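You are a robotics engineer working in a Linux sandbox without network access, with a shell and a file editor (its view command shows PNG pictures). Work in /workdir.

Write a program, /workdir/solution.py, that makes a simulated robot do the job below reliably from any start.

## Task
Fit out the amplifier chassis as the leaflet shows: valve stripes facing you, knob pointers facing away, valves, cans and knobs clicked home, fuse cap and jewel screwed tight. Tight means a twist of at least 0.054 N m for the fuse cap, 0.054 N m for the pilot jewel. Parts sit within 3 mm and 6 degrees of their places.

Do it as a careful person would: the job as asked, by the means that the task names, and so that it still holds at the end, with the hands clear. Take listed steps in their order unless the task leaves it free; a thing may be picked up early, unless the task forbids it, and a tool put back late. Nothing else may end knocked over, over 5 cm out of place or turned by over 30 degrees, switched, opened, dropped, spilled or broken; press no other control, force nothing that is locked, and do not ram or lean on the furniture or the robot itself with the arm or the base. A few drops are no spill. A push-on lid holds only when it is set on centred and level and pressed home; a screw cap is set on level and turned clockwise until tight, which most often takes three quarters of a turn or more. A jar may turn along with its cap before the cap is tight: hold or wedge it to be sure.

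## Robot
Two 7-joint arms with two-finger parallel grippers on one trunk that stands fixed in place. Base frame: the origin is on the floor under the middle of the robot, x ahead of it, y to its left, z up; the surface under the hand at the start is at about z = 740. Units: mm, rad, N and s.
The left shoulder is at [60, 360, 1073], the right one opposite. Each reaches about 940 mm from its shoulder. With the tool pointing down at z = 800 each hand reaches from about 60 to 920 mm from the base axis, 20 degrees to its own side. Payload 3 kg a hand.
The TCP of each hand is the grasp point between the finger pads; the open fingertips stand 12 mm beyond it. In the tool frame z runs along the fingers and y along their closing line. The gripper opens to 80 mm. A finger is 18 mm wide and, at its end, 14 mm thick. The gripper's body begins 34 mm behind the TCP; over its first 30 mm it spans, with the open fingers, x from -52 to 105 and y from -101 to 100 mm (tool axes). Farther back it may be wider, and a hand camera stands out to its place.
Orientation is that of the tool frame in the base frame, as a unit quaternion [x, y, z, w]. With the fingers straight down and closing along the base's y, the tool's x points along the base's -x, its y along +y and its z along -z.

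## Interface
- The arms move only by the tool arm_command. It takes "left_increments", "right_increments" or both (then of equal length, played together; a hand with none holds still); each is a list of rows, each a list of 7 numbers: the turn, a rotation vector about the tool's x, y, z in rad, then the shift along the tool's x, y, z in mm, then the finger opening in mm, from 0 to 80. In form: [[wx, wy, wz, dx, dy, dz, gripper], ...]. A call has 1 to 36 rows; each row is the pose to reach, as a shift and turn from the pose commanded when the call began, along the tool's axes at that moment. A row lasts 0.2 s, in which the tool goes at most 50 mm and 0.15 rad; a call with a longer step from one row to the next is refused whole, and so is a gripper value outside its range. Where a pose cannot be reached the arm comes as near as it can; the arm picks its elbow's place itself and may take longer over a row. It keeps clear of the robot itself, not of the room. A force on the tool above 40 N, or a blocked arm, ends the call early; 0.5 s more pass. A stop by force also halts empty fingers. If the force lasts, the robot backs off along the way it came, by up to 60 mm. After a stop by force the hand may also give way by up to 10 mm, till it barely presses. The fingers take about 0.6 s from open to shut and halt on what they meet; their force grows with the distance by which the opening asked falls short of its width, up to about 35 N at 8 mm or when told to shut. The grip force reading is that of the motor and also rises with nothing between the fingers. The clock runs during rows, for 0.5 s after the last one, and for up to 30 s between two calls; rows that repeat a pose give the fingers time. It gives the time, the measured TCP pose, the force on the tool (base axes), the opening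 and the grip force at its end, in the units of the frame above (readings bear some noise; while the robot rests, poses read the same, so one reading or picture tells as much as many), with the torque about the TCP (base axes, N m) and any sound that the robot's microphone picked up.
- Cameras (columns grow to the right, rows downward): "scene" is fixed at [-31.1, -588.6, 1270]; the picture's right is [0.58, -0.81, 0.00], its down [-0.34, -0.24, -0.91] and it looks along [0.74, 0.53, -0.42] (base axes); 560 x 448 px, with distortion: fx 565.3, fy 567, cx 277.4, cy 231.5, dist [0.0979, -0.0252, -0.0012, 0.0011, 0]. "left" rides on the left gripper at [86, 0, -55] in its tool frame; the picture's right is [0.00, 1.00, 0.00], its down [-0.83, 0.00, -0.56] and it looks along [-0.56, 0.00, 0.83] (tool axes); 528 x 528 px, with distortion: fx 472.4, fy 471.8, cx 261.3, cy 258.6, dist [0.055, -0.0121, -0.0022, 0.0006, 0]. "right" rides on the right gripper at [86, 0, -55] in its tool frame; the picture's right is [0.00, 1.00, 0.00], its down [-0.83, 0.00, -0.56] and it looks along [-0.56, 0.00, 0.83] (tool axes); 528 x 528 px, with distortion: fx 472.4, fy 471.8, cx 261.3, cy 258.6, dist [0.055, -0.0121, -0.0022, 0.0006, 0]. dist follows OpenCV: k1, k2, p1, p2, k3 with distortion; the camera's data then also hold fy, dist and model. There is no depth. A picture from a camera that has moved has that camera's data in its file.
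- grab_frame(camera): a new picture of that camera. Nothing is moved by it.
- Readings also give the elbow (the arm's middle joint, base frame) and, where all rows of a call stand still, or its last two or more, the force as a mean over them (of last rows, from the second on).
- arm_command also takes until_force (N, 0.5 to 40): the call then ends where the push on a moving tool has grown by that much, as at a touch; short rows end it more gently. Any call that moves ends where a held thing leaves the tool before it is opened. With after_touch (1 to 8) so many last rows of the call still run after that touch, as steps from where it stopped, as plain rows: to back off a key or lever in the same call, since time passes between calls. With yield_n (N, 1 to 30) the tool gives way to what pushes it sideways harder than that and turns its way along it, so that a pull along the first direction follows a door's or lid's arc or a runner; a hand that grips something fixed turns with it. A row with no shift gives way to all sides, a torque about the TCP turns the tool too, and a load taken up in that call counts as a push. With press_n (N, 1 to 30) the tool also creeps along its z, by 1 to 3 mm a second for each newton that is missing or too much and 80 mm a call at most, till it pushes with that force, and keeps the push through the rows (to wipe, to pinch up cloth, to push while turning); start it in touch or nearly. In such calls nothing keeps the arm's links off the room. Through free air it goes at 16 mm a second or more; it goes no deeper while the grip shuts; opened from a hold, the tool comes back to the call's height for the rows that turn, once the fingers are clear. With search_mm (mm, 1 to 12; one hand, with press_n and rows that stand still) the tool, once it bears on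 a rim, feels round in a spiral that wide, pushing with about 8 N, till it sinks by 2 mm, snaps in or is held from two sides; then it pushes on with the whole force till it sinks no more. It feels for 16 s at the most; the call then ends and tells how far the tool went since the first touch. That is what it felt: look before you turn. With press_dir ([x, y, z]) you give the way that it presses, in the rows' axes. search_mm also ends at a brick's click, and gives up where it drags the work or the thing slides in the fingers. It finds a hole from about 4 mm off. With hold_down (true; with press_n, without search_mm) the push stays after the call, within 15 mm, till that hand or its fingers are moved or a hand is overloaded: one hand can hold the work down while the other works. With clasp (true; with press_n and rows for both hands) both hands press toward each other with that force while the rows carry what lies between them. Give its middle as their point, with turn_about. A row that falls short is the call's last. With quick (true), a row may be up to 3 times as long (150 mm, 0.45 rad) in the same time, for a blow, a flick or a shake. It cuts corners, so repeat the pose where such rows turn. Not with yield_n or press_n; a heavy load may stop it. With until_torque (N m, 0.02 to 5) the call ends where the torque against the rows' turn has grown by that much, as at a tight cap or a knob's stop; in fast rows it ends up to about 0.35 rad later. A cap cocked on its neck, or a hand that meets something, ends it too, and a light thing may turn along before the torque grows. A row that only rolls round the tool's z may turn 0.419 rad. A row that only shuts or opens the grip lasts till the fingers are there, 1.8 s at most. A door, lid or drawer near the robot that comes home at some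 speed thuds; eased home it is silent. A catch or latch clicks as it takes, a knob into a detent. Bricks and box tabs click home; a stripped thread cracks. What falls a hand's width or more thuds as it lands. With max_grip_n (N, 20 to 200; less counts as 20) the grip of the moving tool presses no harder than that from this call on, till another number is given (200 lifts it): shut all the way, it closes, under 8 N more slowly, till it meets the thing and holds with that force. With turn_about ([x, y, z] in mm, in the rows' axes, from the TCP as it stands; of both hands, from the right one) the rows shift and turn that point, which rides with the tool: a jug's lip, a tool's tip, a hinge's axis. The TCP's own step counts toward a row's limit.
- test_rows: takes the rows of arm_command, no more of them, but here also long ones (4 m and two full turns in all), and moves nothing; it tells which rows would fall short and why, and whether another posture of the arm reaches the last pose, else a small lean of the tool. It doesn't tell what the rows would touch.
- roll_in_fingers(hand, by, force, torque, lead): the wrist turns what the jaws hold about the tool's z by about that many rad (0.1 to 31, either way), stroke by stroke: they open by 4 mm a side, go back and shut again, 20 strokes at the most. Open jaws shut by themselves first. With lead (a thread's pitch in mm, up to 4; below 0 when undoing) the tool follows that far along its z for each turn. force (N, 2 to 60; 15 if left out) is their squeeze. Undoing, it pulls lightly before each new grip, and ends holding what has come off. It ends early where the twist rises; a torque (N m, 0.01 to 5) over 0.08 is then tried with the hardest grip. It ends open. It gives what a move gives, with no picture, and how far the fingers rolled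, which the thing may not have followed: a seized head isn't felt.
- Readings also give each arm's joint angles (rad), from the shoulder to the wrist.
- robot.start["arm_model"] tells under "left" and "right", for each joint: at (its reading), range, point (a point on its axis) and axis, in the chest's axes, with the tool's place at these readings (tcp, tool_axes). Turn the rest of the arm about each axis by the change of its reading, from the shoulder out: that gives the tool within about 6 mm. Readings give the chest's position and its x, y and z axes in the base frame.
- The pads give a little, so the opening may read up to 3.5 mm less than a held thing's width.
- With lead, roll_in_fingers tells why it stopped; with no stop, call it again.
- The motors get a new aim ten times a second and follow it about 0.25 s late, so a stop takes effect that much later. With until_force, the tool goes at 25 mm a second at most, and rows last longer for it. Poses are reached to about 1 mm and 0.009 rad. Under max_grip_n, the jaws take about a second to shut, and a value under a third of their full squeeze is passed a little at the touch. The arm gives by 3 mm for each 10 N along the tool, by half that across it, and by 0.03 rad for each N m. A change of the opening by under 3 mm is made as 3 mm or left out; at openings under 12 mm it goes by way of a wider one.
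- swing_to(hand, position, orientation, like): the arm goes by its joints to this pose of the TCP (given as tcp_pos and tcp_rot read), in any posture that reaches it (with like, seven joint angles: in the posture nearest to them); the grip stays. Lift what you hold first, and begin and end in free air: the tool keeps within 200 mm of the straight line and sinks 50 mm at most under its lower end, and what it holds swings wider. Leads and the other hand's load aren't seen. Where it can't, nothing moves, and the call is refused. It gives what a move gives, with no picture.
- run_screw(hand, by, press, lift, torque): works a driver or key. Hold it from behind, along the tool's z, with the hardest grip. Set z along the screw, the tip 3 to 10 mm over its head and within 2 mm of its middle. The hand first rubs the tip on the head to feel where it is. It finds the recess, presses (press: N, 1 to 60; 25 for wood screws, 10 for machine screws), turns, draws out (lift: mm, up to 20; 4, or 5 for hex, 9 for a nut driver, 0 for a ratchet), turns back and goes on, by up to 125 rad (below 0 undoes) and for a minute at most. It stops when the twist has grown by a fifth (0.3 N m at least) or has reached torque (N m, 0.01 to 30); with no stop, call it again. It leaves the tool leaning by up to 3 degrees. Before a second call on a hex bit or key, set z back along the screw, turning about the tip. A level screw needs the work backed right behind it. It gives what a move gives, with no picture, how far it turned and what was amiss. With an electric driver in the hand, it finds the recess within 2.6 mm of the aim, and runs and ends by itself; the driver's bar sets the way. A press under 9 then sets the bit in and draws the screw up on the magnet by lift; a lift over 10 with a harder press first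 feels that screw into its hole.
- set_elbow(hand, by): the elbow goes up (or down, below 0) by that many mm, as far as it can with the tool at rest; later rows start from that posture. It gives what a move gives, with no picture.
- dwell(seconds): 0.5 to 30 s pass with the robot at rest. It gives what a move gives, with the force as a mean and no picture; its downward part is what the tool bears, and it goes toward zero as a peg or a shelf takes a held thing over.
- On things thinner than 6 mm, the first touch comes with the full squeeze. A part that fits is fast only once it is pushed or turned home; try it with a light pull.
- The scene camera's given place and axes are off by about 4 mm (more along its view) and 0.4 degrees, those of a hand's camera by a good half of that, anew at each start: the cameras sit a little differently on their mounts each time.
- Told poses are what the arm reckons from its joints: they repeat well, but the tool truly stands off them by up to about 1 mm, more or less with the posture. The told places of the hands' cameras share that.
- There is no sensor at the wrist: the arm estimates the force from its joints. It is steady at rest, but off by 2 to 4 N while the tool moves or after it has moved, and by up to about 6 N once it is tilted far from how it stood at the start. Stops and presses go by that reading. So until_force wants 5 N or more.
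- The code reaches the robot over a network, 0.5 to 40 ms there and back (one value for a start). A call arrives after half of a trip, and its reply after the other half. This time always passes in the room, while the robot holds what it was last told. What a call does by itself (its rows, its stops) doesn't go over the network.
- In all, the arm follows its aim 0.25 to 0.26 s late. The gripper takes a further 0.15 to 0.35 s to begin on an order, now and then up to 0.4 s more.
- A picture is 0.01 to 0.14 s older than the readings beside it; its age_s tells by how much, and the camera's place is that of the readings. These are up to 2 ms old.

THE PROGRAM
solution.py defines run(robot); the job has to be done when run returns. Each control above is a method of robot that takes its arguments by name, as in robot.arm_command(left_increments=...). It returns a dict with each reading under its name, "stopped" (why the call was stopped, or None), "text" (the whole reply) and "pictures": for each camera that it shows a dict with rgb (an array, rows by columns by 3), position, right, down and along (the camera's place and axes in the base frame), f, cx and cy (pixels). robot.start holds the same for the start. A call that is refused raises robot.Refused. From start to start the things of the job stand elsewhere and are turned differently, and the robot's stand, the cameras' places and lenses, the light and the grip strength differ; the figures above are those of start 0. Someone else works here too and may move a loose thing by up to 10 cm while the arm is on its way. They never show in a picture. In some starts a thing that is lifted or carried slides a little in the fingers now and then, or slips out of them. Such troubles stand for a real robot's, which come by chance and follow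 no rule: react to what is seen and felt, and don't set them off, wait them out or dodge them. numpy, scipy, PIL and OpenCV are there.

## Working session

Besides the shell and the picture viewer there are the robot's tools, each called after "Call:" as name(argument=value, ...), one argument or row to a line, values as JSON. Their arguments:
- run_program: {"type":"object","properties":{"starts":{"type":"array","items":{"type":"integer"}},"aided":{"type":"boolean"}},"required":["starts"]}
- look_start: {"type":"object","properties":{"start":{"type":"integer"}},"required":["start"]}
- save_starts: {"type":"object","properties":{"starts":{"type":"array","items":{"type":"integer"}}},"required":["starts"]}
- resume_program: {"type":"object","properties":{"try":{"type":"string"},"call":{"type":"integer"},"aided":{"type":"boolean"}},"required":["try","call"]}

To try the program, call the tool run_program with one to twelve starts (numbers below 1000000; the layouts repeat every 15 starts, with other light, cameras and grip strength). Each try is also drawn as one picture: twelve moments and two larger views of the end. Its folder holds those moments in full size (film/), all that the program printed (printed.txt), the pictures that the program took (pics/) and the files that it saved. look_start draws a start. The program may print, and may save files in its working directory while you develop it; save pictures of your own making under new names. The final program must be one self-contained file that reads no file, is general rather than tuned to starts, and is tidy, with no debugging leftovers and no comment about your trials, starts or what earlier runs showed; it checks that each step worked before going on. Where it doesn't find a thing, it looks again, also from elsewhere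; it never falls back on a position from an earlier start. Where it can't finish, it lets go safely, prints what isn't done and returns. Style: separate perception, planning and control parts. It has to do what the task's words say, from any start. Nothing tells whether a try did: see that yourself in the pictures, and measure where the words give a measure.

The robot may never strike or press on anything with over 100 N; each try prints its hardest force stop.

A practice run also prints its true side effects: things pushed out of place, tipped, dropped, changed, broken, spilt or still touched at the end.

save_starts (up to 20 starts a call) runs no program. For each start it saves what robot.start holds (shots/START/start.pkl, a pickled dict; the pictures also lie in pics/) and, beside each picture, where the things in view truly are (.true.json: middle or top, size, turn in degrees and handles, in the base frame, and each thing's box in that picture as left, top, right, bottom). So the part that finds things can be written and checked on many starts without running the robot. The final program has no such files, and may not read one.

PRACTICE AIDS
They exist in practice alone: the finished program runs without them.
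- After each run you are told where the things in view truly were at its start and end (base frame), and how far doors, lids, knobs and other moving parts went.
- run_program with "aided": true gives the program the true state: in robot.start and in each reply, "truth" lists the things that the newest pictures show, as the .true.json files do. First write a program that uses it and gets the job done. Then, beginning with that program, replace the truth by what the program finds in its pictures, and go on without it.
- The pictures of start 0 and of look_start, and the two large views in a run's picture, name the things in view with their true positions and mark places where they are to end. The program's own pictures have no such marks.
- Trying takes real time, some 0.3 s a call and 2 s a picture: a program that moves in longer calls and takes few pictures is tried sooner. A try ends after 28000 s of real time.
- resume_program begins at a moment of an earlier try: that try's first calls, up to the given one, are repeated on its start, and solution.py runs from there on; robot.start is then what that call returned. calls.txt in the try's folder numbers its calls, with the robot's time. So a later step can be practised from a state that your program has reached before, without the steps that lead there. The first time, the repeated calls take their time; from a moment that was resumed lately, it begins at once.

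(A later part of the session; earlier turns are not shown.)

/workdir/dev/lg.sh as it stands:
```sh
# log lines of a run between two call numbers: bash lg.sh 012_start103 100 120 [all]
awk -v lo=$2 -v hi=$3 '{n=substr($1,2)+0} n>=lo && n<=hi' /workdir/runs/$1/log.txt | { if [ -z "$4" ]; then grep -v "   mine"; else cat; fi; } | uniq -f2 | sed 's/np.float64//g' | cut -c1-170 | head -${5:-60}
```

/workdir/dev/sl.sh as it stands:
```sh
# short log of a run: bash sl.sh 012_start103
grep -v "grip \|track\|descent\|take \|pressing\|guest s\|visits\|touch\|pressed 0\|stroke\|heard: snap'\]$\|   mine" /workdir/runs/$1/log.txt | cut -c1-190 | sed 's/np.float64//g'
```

```bash
cd /workdir/dev; ls ../tmp | head -30; cp -r src ../tmp/src_016; cat src/60_skills.py src/70_task.py src/55_bench.py
```

```text
a.png
a.txt
allviews.pkl
b.png
b.txt
c.png
cal.pkl
clut0.pkl
clut1.pkl
clut10.pkl
clut11.pkl
clut2.pkl
clut3.pkl
clut4.pkl
clut5.pkl
clut6.pkl
clut7.pkl
clut8.pkl
clut9.pkl
det.txt
det0.pkl
det1.pkl
det10.pkl
det11.pkl
det2.pkl
det3.pkl
det4.pkl
det5.pkl
det6.pkl
det7.pkl


# =============================================================================
# Control: handling parts
# =============================================================================

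class Hands:
    """The moves by which a part is picked up, shifted, passed on and put down."""

    FAINT = 0.13            # edges that agree less than this with a picture are not those of the part
    SURE = 0.40             # how well they should agree with two pictures before a second hand takes hold

    def __init__(self, bench):
        self.bench, self.scene = bench, bench.scene

    def take(self, arm, part):
        """Shuts the jaws on a part."""
        arm.set_jaws(0, max_grip_n=200)
        print('take', arm.side, part.kind.name, 'opening', arm.opening)  #D
        if not arm.grips(part.kind):
            arm.failed.append(arm.pose)
            arm.set_jaws(max(arm.opening, part.kind.width) + 8)
            arm.move(arm.pose @ shift(z=-STANDOFF), 12)
            raise Trouble(f"the jaws did not shut on the {part.kind.name}")
        arm.part, part.grip = part, squared(inverse(arm.pose) @ part.pose)
        if part.kind is FUSE and axis(part.grip)[2] > 0:    # it is the same either way up
            part.grip = upended(FUSE, part.grip)

    def let_go(self, arm, play=PLAY):
        part, arm.part = arm.part, None
        part.pose, part.grip = arm.pose @ part.grip, None
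        arm.set_jaws(part.kind.width + play)
        return part

    def check_grip(self, arm, *onlookers):
        """Measures how the part lies in the fingers, with the hand's own camera and those of other hands.

        Tells how well that agrees with the pictures, and whether they show the part's mark."""
        part, views = arm.part, [self.bench.view(each) for each in (arm, *onlookers)]
        grip, agreement = fit_in_hand(part.kind, arm.pose, part.grip, views)
        print('grip', arm.side, len(views), 'agree %.2f' % agreement, 'moved', apply(grip, part.kind.middle) - apply(part.grip, part.kind.middle), '%.1f deg' % angle_between(axis(grip), axis(part.grip)), GRIP(grip))  #D
        if agreement > self.FAINT:
            part.grip = grip
        part.pose = arm.pose @ part.grip
        mark_shown = part.read_mark(views)
        TRUTH(self.bench, part)  #D
        return agreement, mark_shown

    def pick_up(self, pick):
        arm, part = pick.arm, pick.part
        self.bench.park(self.bench.other(arm))
        arm.set_jaws(pick.opening)
        self.bench.travel(arm, part.pose @ pick.grasp @ shift(z=-STANDOFF))
        view = self.bench.view(arm)
        neighbours = [solid for other in self.scene.loose if other is not part for solid in other.solids()]
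        pose, agreement = track(part.kind, part.pose, view, neighbours)
        colour = colour_score(part.kind, pose[None], [Colours(view)])[0][0]
        print('track agree %.2f colour %.2f' % (agreement, colour), 'moved', apply(pose, part.kind.middle) - part.middle)  #D
        if agreement + 0.5 * colour < 0.25:
            raise Trouble(f"the {part.kind.name} has been moved")
        part.pose = pose
        goal = pose @ pick.grasp
        arm.reach(goal @ shift(z=-STANDOFF + 12), within=0.5)
        short = arm.feel(goal, 9)
        print('descent short %.1f' % short)  #D
        if short > 3.5:
            arm.failed.append(goal)
            arm.move(goal @ shift(z=-STANDOFF), 12)
            raise Trouble(f"the fingers met something on their way to the {part.kind.name}")
        self.take(arm, part)
        self.scene.loose.remove(part)
        arm.follow(plan_lift(arm, self.scene.obstacles()), np.array([5, 10, 15]))
        self.check_grip(arm)

    def drag(self, arm, start, end):
        """Presses the shut fingertips on a part and draws it over the ground."""
        self.bench.park(self.bench.other(arm))
        arm.set_jaws(0)
        self.bench.travel(arm, shift(z=22) @ start)
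        arm.feel(shift(z=-8) @ start, 5, 4)
        down = (-arm.pose[2, :3]).tolist()
        arm.stay(3, press_n=5, press_dir=down)
        arm.move(shift(*origin(end) - origin(start)) @ arm.pose, 2, press_n=5, press_dir=down)
        arm.follow(shift(z=np.array([0, 4, 45])) @ arm.pose, np.array([1, 15]))

    def set_down(self, arm, effort=None):
        """Leaves the held part in the open, where it can be picked up in a better grasp."""
        self.bench.park(self.bench.other(arm))
        pose = plan_set_down(arm, self.bench.arms, self.scene.obstacles(), effort)
        if pose is None:
            raise Trouble(f"there is no room to set the {arm.part.kind.name} down")
        self.bench.travel(arm, shift(z=35) @ pose @ inverse(arm.part.grip))
        self.check_grip(arm)
        goal = pose @ turn(Z, heading(inverse(pose) @ arm.part.pose)) @ inverse(arm.part.grip)
        arm.reach(shift(z=20) @ goal, within=0.5)
        arm.feel(shift(z=-3) @ goal, 6, 3)
        self.scene.loose.append(self.let_go(arm))
        arm.move(arm.pose @ shift(z=-STANDOFF), 12)

    def meet(self, holder, guest, visits):
        """Brings the guest before the held part, for the first of the visits that can be made; returns that one."""
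        opening = holder.part.kind.width + PLAY
        guest.set_jaws(opening)
        for visit in visits[:10]:
            meetings = plan_meetings(holder, guest, visit, STANDOFF, opening, self.scene.obstacles())
            for hold, wait in itertools.islice(meetings, 3):
                try:
                    if max(gap(holder.pose, hold)) > 1:
                        if clearance(hold[None], moving_points(holder), arm_solids(guest), 60)[0] < 50 or gap(holder.pose, guest.pose)[0] < 200:
                            self.bench.park(guest)
                        self.bench.travel(holder, hold)
                    self.bench.travel(guest, wait)
                    return visit
                except Lost:
                    raise
                except Trouble as trouble:
                    print('meet:', trouble)  #D
                    continue
        raise Trouble(f"the hands cannot meet at the {holder.part.kind.name}")

    def hand_over(self, holder, visits):
        """Passes the part to the other hand, unless what that hand sees of it calls for another plan."""
        guest, part = self.bench.other(holder), holder.part
        print('visits', [GRIP(inverse(v)) for v in visits[:3]])  #D
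        visit = self.meet(holder, guest, visits)
        planned = part.grip
        if self.check_grip(holder, guest)[0] < self.SURE - 0.03 * len(holder.failed):
            holder.failed.append(holder.pose)
            raise Trouble(f"the {part.kind.name} cannot be made out in the {holder.side} hand")
        distance, angle = gap(planned @ shift(*part.kind.middle), part.grip @ shift(*part.kind.middle))
        if distance > 6 or angle > 9 or share_part(part.kind, inverse(part.grip), visit[None])[0] < 2:
            return
        goal = part.pose @ visit
        guest.reach(goal @ shift(z=-STANDOFF + 10), within=0.5)
        if guest.feel(goal, 10) > 4:
            guest.failed.append(goal)
            guest.move(goal @ shift(z=-STANDOFF), 12)
            raise Trouble(f"the {guest.side} hand met something on its way to the {part.kind.name}")
        self.take(guest, part)
        holder.part = None
        holder.set_jaws(part.kind.width + PLAY)
        holder.move(holder.pose @ shift(z=-STANDOFF), 12)
        guest.stay()
        self.bench.park(holder)
        self.check_grip(guest)


class Fitter:
    """The moves by which a held part is made fast in its seat."""

    NUDGES = [(0, 0), (1, 0), (-1, 0), (0, 1), (0, -1), (2, 0), (-2, 0)]    # in units of the seat's play, x towards the camera
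    PUSH = 26               # N
    SCREW_GRIP = 26         # N; at this the fingers slip long before a thread strips
    TIGHT = 0.08            # N m

    def __init__(self, hands):
        self.hands, self.bench, self.scene, self.redone = hands, hands.bench, hands.scene, []

    @staticmethod
    def height(arm, seat):
        """How far the held part stands above its seat."""
        return origin(arm.pose @ arm.part.grip)[2] - origin(seat.pose)[2]

    def lift_out(self, arm, seat):
        arm.move(shift(z=seat.entry + 12 - self.height(arm, seat)) @ arm.pose, 5)

    def aim(self, arm, seat):
        """Measures the grip anew above a seat, and returns the tool pose that puts the part on it."""
        part, mark_shown = arm.part, self.hands.check_grip(arm)[1]
        goal = seat.pose @ turn(Z, 0 if seat.kind in MARKED else heading(part.pose)) @ inverse(part.grip)
        room = hand_room(goal[None], seat.kind.width + 6, self.scene.around(seat), floor=-1)[0]
        if room < -1 or not is_final(seat.kind, inverse(part.grip)) or (seat.kind in MARKED and not mark_shown):
            raise Trouble(f"the {seat.kind.name} has slid in the fingers")
        return goal

    def enter(self, arm, seat):
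        """Lowers the part until it rests in its seat, trying a little to each side if it does not go in."""
        for attempt, nudge_by in enumerate(self.NUDGES):
            goal = self.aim(arm, seat)
            goal = shift(*apply(turn(Z, heading(goal)), seat.play * np.array([*nudge_by, 0]))) @ goal
            arm.reach(shift(z=seat.entry + 4) @ goal, 6)
            arm.feel(shift(z=-1.5) @ goal, 7, 3)
            print('touch at %.1f' % self.height(arm, seat), 'nudge', nudge_by, arm.force)  #D
            if seat.kind is FUSE and attempt > 2 and self.height(arm, seat) > seat.catch:
                arm.press(8, search_mm=2)
            if self.height(arm, seat) < seat.catch:
                return
            self.lift_out(arm, seat)
        raise Trouble(f"the {seat} does not go in")

    def push_home(self, arm, seat):
        """Presses the part until it clicks.  If it sticks, it is rocked about its axis, and gripped anew if it can stand."""
        arm.sounds.clear()
        about = shift(*origin(seat.pose))
        for rock in (0, 2.5, 5):
            if rock:
                arm.press(14, about @ turn(Z, rock * np.sin(np.linspace(0, 2 * np.pi, 17))) @ inverse(about) @ arm.pose)
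            if rock and self.height(arm, seat) < seat.entry - 7.5:
                arm.set_jaws(seat.kind.width + 4)
                arm.set_jaws(0)
            arm.press(30 if rock else self.PUSH)
            print('pressed', rock, 'to %.1f' % self.height(arm, seat), arm.sounds, arm.force)  #D
            if any("snap" in sound or "click" in sound for sound in arm.sounds):
                return
        self.lift_out(arm, seat)
        raise Trouble(f"the {seat} did not click")

    def screw_home(self, arm, seat, stroke):
        """Turns the part clockwise, stroke by stroke, and tells whether it came to hold against the twist asked for."""
        about = frame_along(Z, X, origin(arm.pose @ arm.part.grip))
        start, angles = inverse(about) @ arm.pose, np.linspace(0, -stroke, stroke // 6 + 1)
        for turned in range(0, 2 * THREAD_TURN, stroke):
            path = about @ turn(Z, angles) @ shift(z=-np.minimum(turned - angles, THREAD_TURN) / 360 * THREAD_PITCH) @ start
            tight = turned >= THREAD_TURN and arm.move(path[1], turn_speed=7.5) and arm.resists_twist(self.TIGHT)
            if turned:
                arm.move(path[0], turn_speed=7.5)
                arm.set_jaws(0)
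            arm.follow(path[:3] if tight else path, turn_speed=7.5, max_grip_n=self.SCREW_GRIP)
            arm.set_jaws(seat.kind.width + 8)
            print('stroke from', turned, 'tight', tight, arm.force, arm.sounds)  #D
            if tight:
                return True
        return False

    def look_at_seat(self, arm, seat):
        """The part as the hand's camera shows it in its seat, and whether it is home and turned as it should be."""
        view = self.bench.view(arm)
        pose, agreement = track(seat.kind, seat.pose, view, self.scene.installed())
        part = Part(seat.kind, pose)
        part.read_mark([view])
        off = inverse(seat.pose) @ part.pose
        print('SEATED', seat, 'agree %.2f' % agreement, 'off', origin(off), 'tilt %.1f yaw %.1f' % (angle_between(axis(off), Z), heading(off)))  #D
        TRUTH(self.bench, part)  #D
        return part, agreement > 0.2 and origin(off)[2] < 2.2 and (not part.marked or abs(heading(off)) < 4.5)

    def install(self, arm, seat, tool, stroke):
        """Puts the held part on its seat, makes it fast, and checks it; one that sits badly is taken off again."""
        self.bench.park(self.bench.other(arm))
        self.bench.travel(arm, shift(z=seat.entry + 12) @ tool)
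        self.enter(arm, seat)
        if seat.fastening == CLICKED:
            self.push_home(arm, seat)
        tight = seat.fastening == SCREWED and self.screw_home(arm, seat, stroke)
        part, seated = self.hands.let_go(arm, 8), arm.pose
        arm.follow(shift(z=np.array([0, 20, 50])) @ seated, np.array([6, 15]))
        seen, right = self.look_at_seat(arm, seat)
        if not (right or tight) and self.redone.count(seat) < 2:
            self.redone.append(seat)
            if seen.marked:
                part.roll(heading(inverse(part.pose) @ seen.pose))
            arm.feel(seated, 9)
            self.hands.take(arm, part)
            self.lift_out(arm, seat)
            raise Trouble(f"the {seat} did not sit right")
        if not right:
            print(f"The {seat} could not be seen to sit right.")
        if seat.fastening == SCREWED and not tight:
            print(f"The {seat} could not be felt to be tight.")
        self.scene.fitted[seat] = Part(seat.kind, seat.pose)


# =============================================================================
# The job
# =============================================================================

class Job:
    """Fits one part after the other, and gets over what goes wrong on the way."""

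    MOST_STEPS = 36

    def __init__(self, bench):
        self.bench, self.scene, self.hands = bench, bench.scene, Hands(bench)
        self.fitter = Fitter(self.hands)
        self.surveys, self.unfound = 0, self.scene.missing()
        self.setbacks = 0       # steps that have failed in the present grip

    @property
    def holder(self):
        return next((arm for arm in self.bench.arms if arm.part), None)

    def plan_pick(self, part, routes):
        return plan_pick(self.bench.arms, part, self.scene.obstacles(part), routes.effort)

    def fetch(self, routes):
        """Picks up the handiest part for a seat, or drags one to where that can be done."""
        parts = [part for part in self.scene.loose if part.kind is routes.kind]
        if not parts or self.scene.missing() > self.unfound:
            self.surveys += 1
            self.bench.survey(15 * (self.surveys % 3))
            self.unfound = self.scene.missing()
            return
        picks = [pick for pick in (self.plan_pick(part, routes) for part in parts) if pick]
        pick = min(picks, key=lambda pick: pick.cost, default=None)
        part = pick.part if pick else parts[0]
        arm = pick.arm if pick else min(self.bench.arms, key=lambda arm: length(arm.chain.points[0] - part.middle))
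        part = self.bench.inspect(arm, part)
        TRUTH(self.bench, part)  #D
        pick = self.plan_pick(part, routes)
        print('PICK', pick and (pick.arm.side, GRIP(inverse(pick.grasp)), pick.opening, 'cost %.1f effort %.1f' % (pick.cost, pick.effort)))  #D
        if pick is None or pick.cost - 1.2 * pick.effort > 9:
            drag = plan_drag(self.bench.arms, part, self.scene.obstacles(part))
            print('DRAG', drag and (drag[0].side, origin(drag[1]), origin(drag[2])))  #D
            if drag:
                self.hands.drag(*drag)
                part.pose = shift(*0.7 * (origin(drag[2]) - origin(drag[1]))) @ part.pose
                return
        if pick is None:
            raise Trouble(f"the {part.kind.name} cannot be got at")
        self.hands.pick_up(pick)

    def step(self, seat, routes):
        """Does what brings a part nearer to its seat; a grip that keeps failing is given up."""
        arm = self.holder
        if arm is None:
            return self.fetch(routes)
        if self.setbacks < 2 and (arm.part.marked or seat.kind not in MARKED):
            seating = plan_seating(arm, seat, arm.part.grip, self.scene.around(seat))
            if seating:
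                return self.fitter.install(arm, seat, *seating)
        if self.setbacks < 4 and routes.by_hand:
            visits = routes.visits(self.bench.other(arm), inverse(arm.part.grip))[0]
            if len(visits):
                return self.hands.hand_over(arm, visits)
        self.hands.set_down(arm, routes.effort)

    def fit(self, seat):
        """Tells whether the seat got its part."""
        print('=====', seat)  #D
        for arm in self.bench.arms:
            arm.failed.clear()
        routes = Routes(self.bench.arms, seat, self.scene.around(seat))
        for _ in range(self.MOST_STEPS):
            holder = self.holder
            try:
                self.step(seat, routes)
            except Trouble as trouble:
                print(f"{seat}: {trouble}")
                self.setbacks += 1
            if self.holder is None or self.holder is not holder:
                self.setbacks = 0
            if seat in self.scene.fitted:
                return True
            if OVERTIME(): return False  #D
        return False

    def finish(self):
        """Puts down what is still held, and takes both hands away."""
        for arm in self.bench.arms:
            try:
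                if arm.part:
                    self.hands.set_down(arm)
                self.bench.park(arm)
            except Trouble as trouble:
                print(trouble)


def run(robot):
    bench = Bench(robot)
    try:
        bench.explore()
    except Trouble as trouble:
        print(f"Nothing was fitted: {trouble}.")
        return
    job = Job(bench)
    SHOW(bench)  #D
    for seat in SEATS:
        if SKIP(seat): continue  #D
        if not job.fit(seat):
            GIVE_UP(job, seat)  #D
            break
    job.finish()
    missing = [str(seat) for seat in SEATS if seat not in bench.scene.fitted]
    print("Not done: " + ", ".join(missing) if missing else "All parts are fitted.")


# =============================================================================
# Control: moving about the bench and looking at it
# =============================================================================

class Bench:
    """Both arms, and what they know of the things in front of them."""

    PARKS = {"left": shift(380, 560, 1170) @ turn(Y, 180), "right": shift(380, -500, 1170) @ turn(Y, 180)}
    UNEXPLORED = [Solid.box((200, -2000, 0), (2000, 2000, 900)), Solid.box((640, -2000, 0), (2000, 2000, 1030))]
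    OVERVIEWS = [(610, 60), (520, -80), (520, 200), (700, 200), (700, -80)]
    SURVEY = {"right": [(-150, -90), (-110, -310), (0, -340), (110, -310)],
              "left": [(-150, 110), (-110, 350), (10, 380), (120, 320)]}

    def __init__(self, robot):
        self.arms = [Arm(robot, side) for side in ("right", "left")]
        self.scene = None

    def other(self, arm):
        return self.arms[arm is self.arms[0]]

    def obstacles(self, arm, *without):
        return (self.scene.obstacles(*without) if self.scene else self.UNEXPLORED) + arm_solids(self.other(arm))

    def travel(self, arm, goals, costs=0.0, detour=True):
        """Takes a hand to the best of some poses to which there is a way, if need be by way of its parking place."""
        obstacles, goals = self.obstacles(arm), np.reshape(goals, (-1, 4, 4))
        for _ in range(3 if len(goals) else 0):
            arm.raise_elbow()
            joints, effort = postures(arm, goals, obstacles)
            order = np.argsort(effort + costs)[:min(np.isfinite(effort).sum(), 6)]
            way = next(filter(None, (plan_travel(arm, goals[i], joints[i], obstacles) for i in order)), None)
            if way:
                path, room = way
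                room = ndimage.minimum_filter1d(room, 3)[1:]
                if arm.part:    # a load is set off gently
                    room = np.minimum(room, 9 + 0.12 * gap(path[0], path[1:])[0] + 0.3 * gap(path[0], path[1:])[1])
                if arm.follow(path, np.clip(1.3 * room, 7, 40), np.clip(0.4 * room, 3, 7)):
                    return arm.raise_elbow()
                print('travel short', arm.side, np.round(gap(path[-1], arm.pose)), np.round(arm.joints, 2).tolist())  #D
                if arm.reading["stopped"]:
                    raise Trouble(f"the {arm.side} arm was stopped on its way")
            if len(order) and detour and not self.parked(arm):
                print('detour', arm.side)  #D
                self.park(arm)
            elif not way:
                break
        if len(goals) == 1:
            arm.failed.append(goals[0])
        raise Trouble(f"the {arm.side} arm has no way to go")

    def parked(self, arm):
        return gap(arm.pose, arm.base @ self.PARKS[arm.side])[0] < 70

    def park(self, arm):
        if not self.parked(arm):
            yaws, rises = grid((0, -45, 45, -90, 90), (0, 60))
            places = shift(z=rises) @ arm.base @ self.PARKS[arm.side] @ turn(Z, yaws)
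            self.travel(arm, places, abs(yaws) / 60 + rises / 60, detour=False)

    def view(self, arm):
        hands = [solid.at(arm.pose) for solid in fingers(arm.opening)]
        other = self.other(arm)
        hands += hand_solids(other.pose, other.opening) + link_solids(other.chain, other.joints)
        return View(arm.picture(), arm.pose, arm.mount, hands, CHASSIS if self.scene else (), arm.mat_tone)

    def look(self, arm, target, distance, tilt=0.0, azimuth=180.0, roll=None, without=()):
        """A view of a target from about the wished side, in a list that is empty if the arm cannot get there."""
        goals, costs = plan_looks(arm, np.array(target, float), distance, tilt, azimuth, roll, self.obstacles(arm, *without))
        try:
            self.travel(arm, goals, costs)
        except Trouble:
            return []
        return [self.view(arm)]

    def find_chassis(self):
        """Makes the chassis the origin of all poses."""
        for arm, around in itertools.product(self.arms, self.OVERVIEWS):
            self.park(self.other(arm))
            for view in self.look(arm, (*around, TABLE_HEIGHT - TABLE_LEVEL), 450, 20, roll=0):
                chassis = find_chassis(view, around)
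                if chassis is not None:
                    for each in self.arms:
                        each.reckon_from(chassis)
                    self.scene = Scene()
                    return
        raise Trouble("the chassis is nowhere to be seen")

    def calibrate(self, arm):
        """Measures where the arm's camera sits on its hand, and where the chassis stands for this arm."""
        own = 1 if arm.side == "left" else -1
        angles = [(34, 180, 0), (34, 230, 50), (34, 130, -50), (8, 180, 0), (25, 180 - own * 90, -own * 90),
                  (12, 180 - own * 20, 180), (48, 180 - own * 20, -own * 20)]
        views = []
        for distance in (270, 320):
            for angle in angles:
                views += self.look(arm, (30, 20, SOCKET_TOP + 1), distance, *angle)
            found = calibrate(views, np.eye(4))
            if found:
                arm.mount = found[0]
                return arm.reckon_from(found[1])
        raise Trouble(f"the {arm.side} camera could not be calibrated")

    def survey_views(self, arm, tilt=0.0):
        self.park(self.other(arm))
        views = [view for spot in self.SURVEY[arm.side] for view in self.look(arm, (*spot, MAT_LEVEL + 1), 370, tilt)]
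        if views and arm.mat_tone is None:
            arm.mat_tone = measure_mat_tone(views)
        for view in views:
            view.mat_tone = arm.mat_tone
        return views

    def explore(self):
        """Finds the chassis, calibrates both arms on it, and finds the parts."""
        self.find_chassis()
        views = []
        for arm in self.arms:
            self.park(self.other(arm))
            self.calibrate(arm)
            views += self.survey_views(arm)
        self.scene.update(views, survey=True)

    def survey(self, tilt):
        self.scene.update([view for arm in self.arms for view in self.survey_views(arm, tilt)], survey=True)

    def inspect(self, arm, part):
        """Looks closely at a part from two sides, and returns it as it is then found."""
        self.park(self.other(arm))
        along = 90.0 if stands(part.pose) else heading(frame_along(Z, axis(part.pose), part.middle))
        side = along + (90 if part.kind.family == "valve" or stands(part.pose) else 0)
        distance = 140 + 0.4 * part.kind.length
        views = [view for azimuth in (side, side + 180) for view in self.look(arm, part.middle + 6 * Z, distance, 35, azimuth, without=[part])]
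        if not views:
            raise Trouble(f"the {part.kind.name} cannot be looked at")
        found = [fresh for fresh in self.scene.update(views) if fresh.kind is part.kind]
        if not found:
            found = self.look_around(arm, part)
        nearest = min(found, key=lambda fresh: length(fresh.middle - part.middle))
        if length(nearest.middle - part.middle) > 25:
            raise Trouble(f"the {part.kind.name} has been moved")
        if not nearest.read_mark(views) and part.kind is KNOB and stands(nearest.pose) and not on_its_head(nearest.pose):
            nearest.pose = upended(KNOB, nearest.pose)      # no pointer is to be seen on top
        return nearest

    def look_around(self, arm, part):
        """Searches the surroundings of the place where a part was."""
        views = [view for azimuth in (130, 230) for view in self.look(arm, part.middle + 6 * Z, 320, 15, azimuth)]
        found = [fresh for fresh in self.scene.update(views) if fresh.kind is part.kind]
        if not found:
            raise Lost(f"the {part.kind.name} is not where it was")
        return found
```

```bash
cd /workdir/dev; cat src/20_model.py; bash lg.sh 016_start2 177 236 all 100
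```

```text
# =============================================================================
# The hand, the chassis and the parts
# =============================================================================

PAD_MIDDLE = 3.0        # along the tool's z, from the TCP
WIDE_OPEN = 80.0
FLIP = turn(X, 180)
CAMERA = frame_along((-0.562, 0, 0.827), Y, (86, 0, -55))
HAND_BODY = [
    Solid.box((-20, -102, -105), (20, 102, -34)),
    Solid.box((-52, -16, -76), (-30, 16, -40)),
    Solid(shift(93, 0, -63) @ turn(Y, -34), (13, 13, 13)),
    Solid(shift(53, 0, -79) @ turn(Y, -23), (32, 5, 5)),
    Solid.box((-24, -96, -150), (24, 96, -105)),
    Solid.rod(45, -260, -112),
]
HAND_POINTS = np.concatenate([bunched(s.surface(12 if i < 4 else 30)) for i, s in enumerate(HAND_BODY)])


def fingers(opening):
    """The solids of both fingers, in the tool frame."""
    half = opening / 2
    steps = ((9, 0, 15, -7, 12), (10, 8, 21, -17, -7), (10, 8, 23, -22, -17), (11, 6, 25.5, -34, -22))
    return [Solid.box((-x, side * (half + inner), top), (x, side * (half + outer), tip))
            for side in (-1, 1) for x, inner, outer, top, tip in steps]


# The chassis frame has its origin in the middle of the deck; x points away from the user, y to the left.
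MAT_LEVEL, TABLE_LEVEL = -53.0, -65.0
TABLE_HEIGHT = 740.0
SOCKET_TOP, DECK_PRINT = 14.0, -1.2
POWER_SOCKETS = [(62, 84), (62, 28), (62, -28), (62, -84)]
PREAMP_SOCKETS = [(-10, 140), (-10, 60)]
RECTIFIER_SOCKET = (-10, -56)
SOCKETS = POWER_SOCKETS + PREAMP_SOCKETS + [RECTIFIER_SOCKET]
SHAFTS = [(-72, 155), (-72, 97), (-72, 39), (-72, -19)]
FUSE_HOLDER, LAMP = (-10, -150), (-72, -150)
RINGS = [(114, 255), (42, 255), (-30, 255), (-102, 255), (42, 327), (-30, 327), (-102, 327)]
FUSE_STAND = (31, -245)
TABLE_EDGE = -203.0
TABLE = Solid.box((TABLE_EDGE, -1500, -110), (600, 1500, TABLE_LEVEL))
MAT = Solid.box((-172, -380, TABLE_LEVEL), (358, 380, MAT_LEVEL))
CHASSIS = [Solid.box((-102, -195, MAT_LEVEL), (98, 195, DECK_PRINT))] + [
    Solid.box((x0, side * y0, 0), (x1, side * y1, top))
    for side in (-1, 1) for x0, x1, y0, y1, top in ((46, 77, 123, 187, 65), (33, 91, 130, 180, 55))]
LEAFLET = Solid(shift(156, 0, MAT_LEVEL) @ turn(Y, 27) @ shift(40, 0, 150), (40, 209, 152))
STANDS = [Solid.rod(17.5, MAT_LEVEL, -37, *ring) for ring in RINGS] + [Solid.rod(8, MAT_LEVEL, -41, *FUSE_STAND)]
FITTINGS = ([Solid.rod(17, 0, SOCKET_TOP, *socket) for socket in SOCKETS]
            + [Solid.rod(3, 0, 14, *shaft) for shaft in SHAFTS]
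            + [Solid.rod(10, 0, 18, *FUSE_HOLDER), Solid.rod(10, 0, 16, *LAMP)])
FIXTURES = [TABLE, MAT, LEAFLET, *CHASSIS, *STANDS, *FITTINGS]
SUPPORTS = [TABLE, MAT, CHASSIS[0]]


def ground_level(points):
    """The height of the table, the mat or the deck under some points."""
    levels = [np.where(np.all(abs(points - origin(s.pose))[..., :2] < s.half[:2], -1), origin(s.pose)[2] + s.half[2], TABLE_LEVEL)
              for s in SUPPORTS]
    return np.max(levels, 0)


@dataclass(eq=False)
class Kind:
    """The shape of a part: turned round its z axis, with its bottom at the origin and its mark on +x."""
    name: str
    length: float
    width: float
    body: list          # solids that it takes up
    opaque: list        # solids that hide its own edges
    sides: list         # (radius, height, radius, height, weight) of the lines of its outline
    rims: list          # (radius, height, weight, style) of its circular edges
    paint: list         # (radius, lowest, highest, colour, radius of the outline, weight) of its coloured bands
    crown: float        # the height at which it is held from above
    waists: tuple       # the heights at which it may be held from the side
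    family: str = "small"

    def __post_init__(self):
        self.points = bunched(np.concatenate([solid.surface(6) for solid in self.body]))
        self.middle = Z * self.length / 2
        self.profile = np.array([(s.half[0], origin(s.pose)[2] + height) for s in self.body
                                 for height in np.linspace(-s.half[2], s.half[2], int(s.half[2] / 2.5) + 2)])

    def lowest_line(self, poses):
        """Points along the underside of the part."""
        down = unit(axis(poses) * axis(poses)[..., 2:] - Z)
        return (origin(poses)[..., None, :] + self.profile[:, 1:] * axis(poses)[..., None, :]
                + self.profile[:, :1] * down[..., None, :])


STEP, BRIGHT_LINE, DARK_LINE = 0, 1, -1
BASE_RADIUS, BASE_BOTTOM, BASE_TOP = 15.82, 14.9, 33.6


def valve(name, size, glass, colour):
    shoulder, mica = size - 11.1, glass - 1.8
    return Kind(
        name, size, 2 * max(glass, BASE_RADIUS),
        body=[Solid.rod(10, 0, BASE_BOTTOM), Solid.rod(BASE_RADIUS, BASE_BOTTOM, BASE_TOP),
              Solid.rod(glass, BASE_TOP, size - 6), Solid.rod(glass - 5, size - 6, size)],
        opaque=[Solid.rod(BASE_RADIUS - 0.4, BASE_BOTTOM + 0.3, BASE_TOP - 0.3), Solid.rod(7, 45, size - 17),
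                Solid.rod(mica - 1, 45.5, 46.5), Solid.rod(mica - 1, size - 18, size - 17), Solid.rod(8, 3, BASE_BOTTOM),
                Solid.rod(glass - 2, shoulder + 0.5, size - 5), Solid.rod(glass - 0.4, shoulder + 0.2, shoulder + 1)],
        sides=[(BASE_RADIUS, BASE_BOTTOM, BASE_RADIUS, BASE_TOP, 2.0), (glass, 40, glass, shoulder, 0.4),
               (glass - 0.2, shoulder, glass - 3.4, size - 4.5, 0.4), (glass - 3.4, size - 4.5, 6, size - 1, 0.4)],
        rims=[(BASE_RADIUS, BASE_BOTTOM, 1.5, STEP), (BASE_RADIUS, BASE_TOP, 0.8, STEP), (glass, shoulder, 0.8, STEP),
              (mica, 46.5, 0.8, BRIGHT_LINE), (mica, size - 17.3, 0.8, BRIGHT_LINE)],
        paint=[(BASE_RADIUS, BASE_BOTTOM, BASE_TOP, colour, BASE_RADIUS, 2.0), (glass - 3, 46, size - 3, "grey", glass, 1.0),
               (6, 2, 11, "grey", 10, 0.0)],
        crown=size - (19 if size > 80 else 15), waists=(24, 18, 31, *np.arange(38.0, size - 10, 7)), family="valve")


def drum(name, size, radius, colour, crown, waists, chamfer=0.0, rims=(), family="small"):
    top = size - chamfer
    return Kind(name, size, 2 * radius, body=[Solid.rod(radius, 0, size)],
                opaque=[Solid.rod(radius - 0.3, 0.2, top - 0.2), Solid.rod(radius - chamfer - 0.3, 0.2, size - 0.2)],
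                sides=[(radius, 0, radius, top, 1.0)],
                rims=[(radius, 0, 1.0, STEP), (radius - 0.7 * chamfer, size, 1.0, STEP), *rims],
                paint=[(radius, 0, size, colour, radius, 1.0)], crown=crown, waists=waists, family=family)


POWER = valve("power valve", 106.0, 16.4, "dark")
RECTIFIER = valve("rectifier valve", 90.0, 16.4, "orange")
PREAMP = valve("preamp valve", 78.0, 14.35, "red")
CAN = drum("screening can", 84.6, 20.55, "grey", 68.0, (14, 7, 24, 34, 42.5, 51, 61, 71, 78), 0.3,
           [(20.55, 82.3, 0.8, DARK_LINE), (18.45, 0, 1.0, STEP), (6.8, 84.6, 1.5, STEP)], family="can")
KNOB = drum("pointer knob", 18.0, 11.15, "bright", 13.0, (9, 12, 6), 1.0, [(11.15, 14.0, 0.6, DARK_LINE), (3.3, 0, 2.0, STEP)])
CAP = drum("fuse cap", 25.0, 10.15, "dark", 23.0, (12.5, 17), 0.8, [(10.15, 21.0, 0.6, DARK_LINE), (7.1, 0, 2.0, STEP)])
FUSE = drum("mains fuse", 32.0, 3.0, "slim", 30.0, (6, 26), 0.0, [(3.0, 6.0, 2.0, STEP), (3.0, 26.0, 2.0, STEP)], family="fuse")
JEWEL = Kind("pilot jewel", 20.0, 19.7, body=[Solid.rod(9.9, 0, 12), Solid.rod(8, 12, 20)],
             opaque=[Solid.rod(9.5, 0.2, 11.6), Solid.rod(7, 11, 16), Solid.rod(3.6, 16, 19.8)],
             sides=[(9.85, 0, 9.85, 12, 1.0), (8.9, 12, 7.5, 16.3, 1.0), (7.5, 16.3, 3.8, 20, 1.0)],
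             rims=[(9.85, 0, 0.7, STEP), (6.8, 0, 1.0, STEP), (8.9, 12, 1.0, STEP), (3.8, 20, 0.5, STEP)],
             paint=[(8, 12, 19, "red", 8.5, 1.0), (9.8, 0, 12, "grey", 9.8, 0.3)], crown=12.0, waists=(7, 10))
KINDS = [POWER, RECTIFIER, PREAMP, CAN, FUSE, JEWEL, CAP, KNOB]


MARKED = (POWER, RECTIFIER, PREAMP, KNOB)


CLICKED, DROPPED, SCREWED = "clicked", "dropped", "screwed"


@dataclass(eq=False)
class Seat:
    """Where a part is to end, and how it gets home."""
    kind: Kind
    pose: np.ndarray
    fastening: str
    entry: float        # how far above its end the part first meets the chassis
    catch: float        # how far above its end it comes to rest, at most, once it has found its way in
    play: float         # how far off centre it still finds its way in

    def __str__(self):
        return f"{self.kind.name} at ({origin(self.pose)[0]:.0f}, {origin(self.pose)[1]:.0f})"


FACING_USER = turn(Z, 180)
THREAD_PITCH, THREAD_TURN = 1.5, 720
VALVES = [(POWER, POWER_SOCKETS), (RECTIFIER, [RECTIFIER_SOCKET]), (PREAMP, PREAMP_SOCKETS)]
SEATS = ([Seat(kind, shift(x, y) @ FACING_USER, CLICKED, 14, 12.3, 1.3) for kind, sockets in VALVES for x, y in sockets]
         + [Seat(CAN, shift(x, y), CLICKED, 78, 12, 1.3) for x, y in PREAMP_SOCKETS]
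         + [Seat(FUSE, shift(*FUSE_HOLDER, -1), DROPPED, 19, 10, 0.7), Seat(JEWEL, shift(*LAMP, 3), SCREWED, 13, 6, 1.2),
            Seat(CAP, shift(*FUSE_HOLDER, 10.5), SCREWED, 21, 6, 1.2)]
         + [Seat(KNOB, shift(x, y, 1), CLICKED, 13, 10, 1.2) for x, y in SHAFTS])
[177 347]    mine mains [-140.  -231.6  -45.3] ax [-0.01, 0.96, -0.3] mk ?-90 | err [ 0.3 -0.5  4.9] true yaw 0.0 tilt 90 my tilt 107
[177 347] PICK ('right', 's6 p105 r180', (20.0), 'cost 3.1 effort 1.2')
[180 355] track agree 0.54 colour 0.73 moved [ 0.1 -0.7 -0.6]
[183 359] descent short 0.5
[184 360] take right mains fuse opening 5.2
[186 362] grip right 1 agree 0.39 moved [-1.8 -0.1 -1.4] 1.8 deg s27 p-73 r0
[186 362]    mine mains [ -99.8 -230.8   25.6] ax [0.02, -0.94, 0.33] mk ?-90 | err [0.5 0.3 5.9] true yaw 1.0 tilt 90 my tilt 71
[186 362] visits ['s2 p180 r-180', 's2 p180 r150', 's2 p180 r90']
[191 370] grip right 2 agree 0.45 moved [ 1. -0. -2.] 5.5 deg s25 p-68 r0
[191 370]    mine mains [-109.8  -40.9  109.8] ax [-0.01, -0.85, -0.52] mk ?90 | err [ 0.4 -5.9  4.1] true yaw 75.0 tilt 146 my tilt 121
[196 376] take left mains fuse opening 5.5
[201 383] grip left 1 agree 0.39 moved [ 1.7  0.2 -2.1] 2.6 deg s28 p3 r-0
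[201 383]    mine mains [-109.4  -38.2  109.5] ax [0.01, 0.83, 0.56] mk ?90 | err [ 0.7 -2.7  3.9] true yaw 75.0 tilt 146 my tilt 56
[203 390] elbow left rise 20 off [0.09, 0.0, -0.1, 0.0, 0.08, -0.0, -0.05] moved [0.67, 0.12]
[204 390] grip left 1 agree 0.35 moved [ 0.4 -0.1 -1.6] 0.3 deg s27 p3 r-0
[204 390]    mine mains [ -10.2 -150.    47. ] ax [0.0, 0.0, 1.0] mk ?-150 | err [4.  2.7 0.5] true yaw -163.0 tilt 158 my tilt 0
[209 395] touch at 11.1 nudge (0, 0) [ 3.2 -0.8  1.1]
[211 396] grip left 1 agree 0.33 moved [ 1.  -0.1 -1.7] 2.4 deg s25 p5 r-0
[211 396]    mine mains [ -11.3 -150.7   47.4] ax [0.04, 0.02, 1.0] mk ?-150 | err [4.  2.9 2.9] true yaw -163.0 tilt 158 my tilt 3
[216 402] touch at 13.0 nudge (1, 0) [-0.1 -2.3  3.3]
[218 403] grip left 1 agree 0.36 moved [0.7 0.  1.7] 0.7 deg s27 p5 r-0
[218 403]    mine mains [ -10.5 -150.1   43.9] ax [-0.01, -0.01, 1.0] mk ?-150 | err [3.8 2.5 0.3] true yaw -163.0 tilt 158 my tilt 1
[223 408] touch at 11.1 nudge (-1, 0) [-1.  -2.4  1.8]
[225 410] grip left 1 agree 0.38 moved [ 0.8 -0.1 -0.4] 2.0 deg s27 p7 r-0
[225 410]    mine mains [ -10.  -150.7   45.7] ax [0.03, 0.02, 1.0] mk ?-150 | err [3.3 2.  0.2] true yaw -164.0 tilt 154 my tilt 2
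[230 415] touch at 10.8 nudge (0, 1) [ 0.6 -1.8  2.6]
[231 420]    >> arm_command ['the left tool went since the first touch: [-3.5, -2.2, -9.2]', 'stopped in row 8 (left hand): it sank and bears again, or is held from two s
[231 420]    pressing [ 1.1 -0.8  2.2] [0.12, 0.24, 0.13]
[235 423] SEATED mains fuse at (-10, -150) agree 0.27 off [ 1.2 -2.   0. ] tilt 0.9 yaw 0.0
[235 423]    mine mains [  -8.7 -152.3   15. ] ax [0.01, -0.01, 1.0] mk ?0 | err [9.5 5.8 1.3] true yaw -160.0 tilt 147 my tilt 1
[235 423] ===== fuse cap at (-10, -150)
```

```bash
cd /workdir/dev; for s in 4 14; do echo "#### $s"; bash sl.sh 016_start$s | grep -v elbow | cut -c1-150 | awk '/SEATED mains/{f=1} f' | head -60; done
```

```text
#### 4
[262 523] SEATED mains fuse at (-10, -150) agree 0.38 off [-0.8 -0.2 -0.3] tilt 0.5 yaw 0.0
[262 523] ===== pointer knob at (-72, 155)
[267 533] pointer knob at (-72, 155): the pointer knob has been moved
[296 604] PICK None
[296 604] DRAG ('right', array([  56. , -410.8,  -31.5]), array([  30.2, -402.6,  -31.5]))
[307 638] PICK None
[307 638] DRAG ('right', array([-141.2, -242.6,  -20.8]), array([-146. , -231.6,  -20.8]))
[318 668] PICK None
[318 668] DRAG ('right', array([ -23.5, -281.1,  -20.9]), array([ -34.5, -286. ,  -20.9]))
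[329 691] PICK None
[329 691] DRAG ('right', array([  49.5, -416.4,  -30.6]), array([  25.3, -404.4,  -30.6]))
[335 712]    >> arm_command ['stopped in row 9 (right hand): the force on the tool passed its limit at 40 N (the readings are from after the stop); th
[340 722] PICK None
[340 722] DRAG ('right', array([-142.6, -238.1,  -20.8]), array([-151.1, -229.7,  -20.8]))
[346 737]    >> arm_command ['stopped in row 6 (right hand): the force on the tool passed its limit at 40 N (the readings are from after the stop); th
[351 753] PICK None
[351 753] DRAG ('right', array([ -29.8, -348.3,  -20.8]), array([ -34.2, -359.5,  -20.8]))
[380 831] PICK None
[380 831] DRAG ('right', array([  45.6, -407.5,  -30.5]), array([  20.2, -402.2,  -30.5]))
[391 869] PICK None
[391 869] DRAG ('right', array([ -29.4, -283.3,  -20.9]), array([ -29.3, -271.3,  -20.9]))
[415 911] GAVE UP pointer knob at (-72, 155)
[416 938] real 1611 cpu 247 peak MB 358
#### 14
[116 215] SEATED mains fuse at (-10, -150) agree 0.46 off [-0.4 -0.1 -0.2] tilt 0.1 yaw -0.0
[116 215] ===== pointer knob at (-72, 155)
[120 226] PICK None
[120 226] DRAG ('right', array([ 164.9, -352.4,  -20.8]), array([ 169.5, -341.3,  -20.8]))
[131 248] PICK None
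[131 248] DRAG ('right', array([ -95. , -362.2,  -20.8]), array([ -89.8, -351.4,  -20.8]))
[134 258]    >> arm_command ['stopped in row 8 (right hand): the force on the tool passed its limit at 40 N (the readings are from after the stop); th
[142 270] PICK None
[142 270] DRAG ('right', array([  23.2, -282.9,  -20.8]), array([  27. , -271.5,  -20.8]))
[148 281]    >> arm_command ['stopped in row 4 (right hand): the force on the tool passed its limit at 40 N (the readings are from after the stop); th
[154 292] PICK None
[154 292] DRAG ('right', array([ 169.5, -344.5,  -20.8]), array([ 174.9, -333.8,  -20.8]))
[191 367] PICK None
[191 367] DRAG ('left', array([-188.4, -363.2,  -28.3]), array([-186.6, -387.1,  -28.3]))
[207 411] PICK None
[207 411] DRAG ('right', array([  23.4, -281.5,  -20.8]), array([  15.7, -290.6,  -20.8]))
[219 435] PICK None
[219 435] DRAG ('right', array([ 173.9, -337. ,  -20.8]), array([ 182.8, -345. ,  -20.8]))
[225 446]    >> arm_command ['stopped in row 5 (right hand): the force on the tool passed its limit at 40 N (the readings are from after the stop); th
[230 459] PICK None
[230 459] DRAG ('left', array([-195.1, -384.8,  -31.2]), array([-186.2, -376.8,  -31.2]))
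[246 502] PICK None
[246 502] DRAG ('right', array([  17.7, -287.9,  -20.8]), array([   8.4, -295.5,  -20.8]))
[258 526] PICK None
[258 526] DRAG ('right', array([ 176.5, -338.5,  -20.8]), array([ 172.2, -349.7,  -20.8]))
[270 549] PICK None
[270 549] DRAG ('left', array([-191.8, -377.3,  -31. ]), array([-181. , -396.1,  -31. ]))
[285 592] PICK None
[285 592] DRAG ('right', array([ -94.1, -353.9,  -20.8]), array([ -98.3, -342.7,  -20.8]))
[314 651] PICK None
[314 651] DRAG ('left', array([-180.2, -386.7,  -31.2]), array([-189.5, -394.6,  -31.2]))
[330 695] PICK None
[330 695] DRAG ('right', array([ 174.5, -344.8,  -20.9]), array([ 185.8, -348.8,  -20.9]))
[341 721] PICK None
[341 721] DRAG ('right', array([  11.7, -293.8,  -20.8]), array([   7.3, -282.7,  -20.8]))
[352 750] PICK None
[352 750] DRAG ('right', array([ -95.4, -348.5,  -20.8]), array([ -92.4, -336.9,  -20.8]))
[355 760]    >> arm_command ['stopped in row 8 (right hand): the force on the tool passed its limit at 40 N (the readings are from after the stop); th
[363 773] PICK None
[363 773] DRAG ('left', array([-165.3, -389.1,  -31.3]), array([-187.1, -379.1,  -31.3]))
[379 821] PICK None
[379 821] DRAG ('right', array([ 181.3, -347.3,  -20.8]), array([ 181.9, -335.3,  -20.8]))
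[390 845] PICK None
[390 845] DRAG ('right', array([   8.9, -287.3,  -20.8]), array([   7.9, -299.3,  -20.8]))
[401 873] PICK None
[401 873] DRAG ('right', array([ -94.5, -342.8,  -20.8]), array([ -86.5, -333.8,  -20.8]))
[407 889]    >> arm_command ['stopped in row 3 (right hand): the force on the tool passed its limit at 40 N (the readings are from after the stop); th
[412 902] PICK None
[412 902] DRAG ('right', array([ 181.8, -340.3,  -20.8]), array([ 192.3, -346.2,  -20.8]))
[419 918] GAVE UP pointer knob at (-72, 155)
[420 924] real 1511 cpu 186 peak MB 359
```

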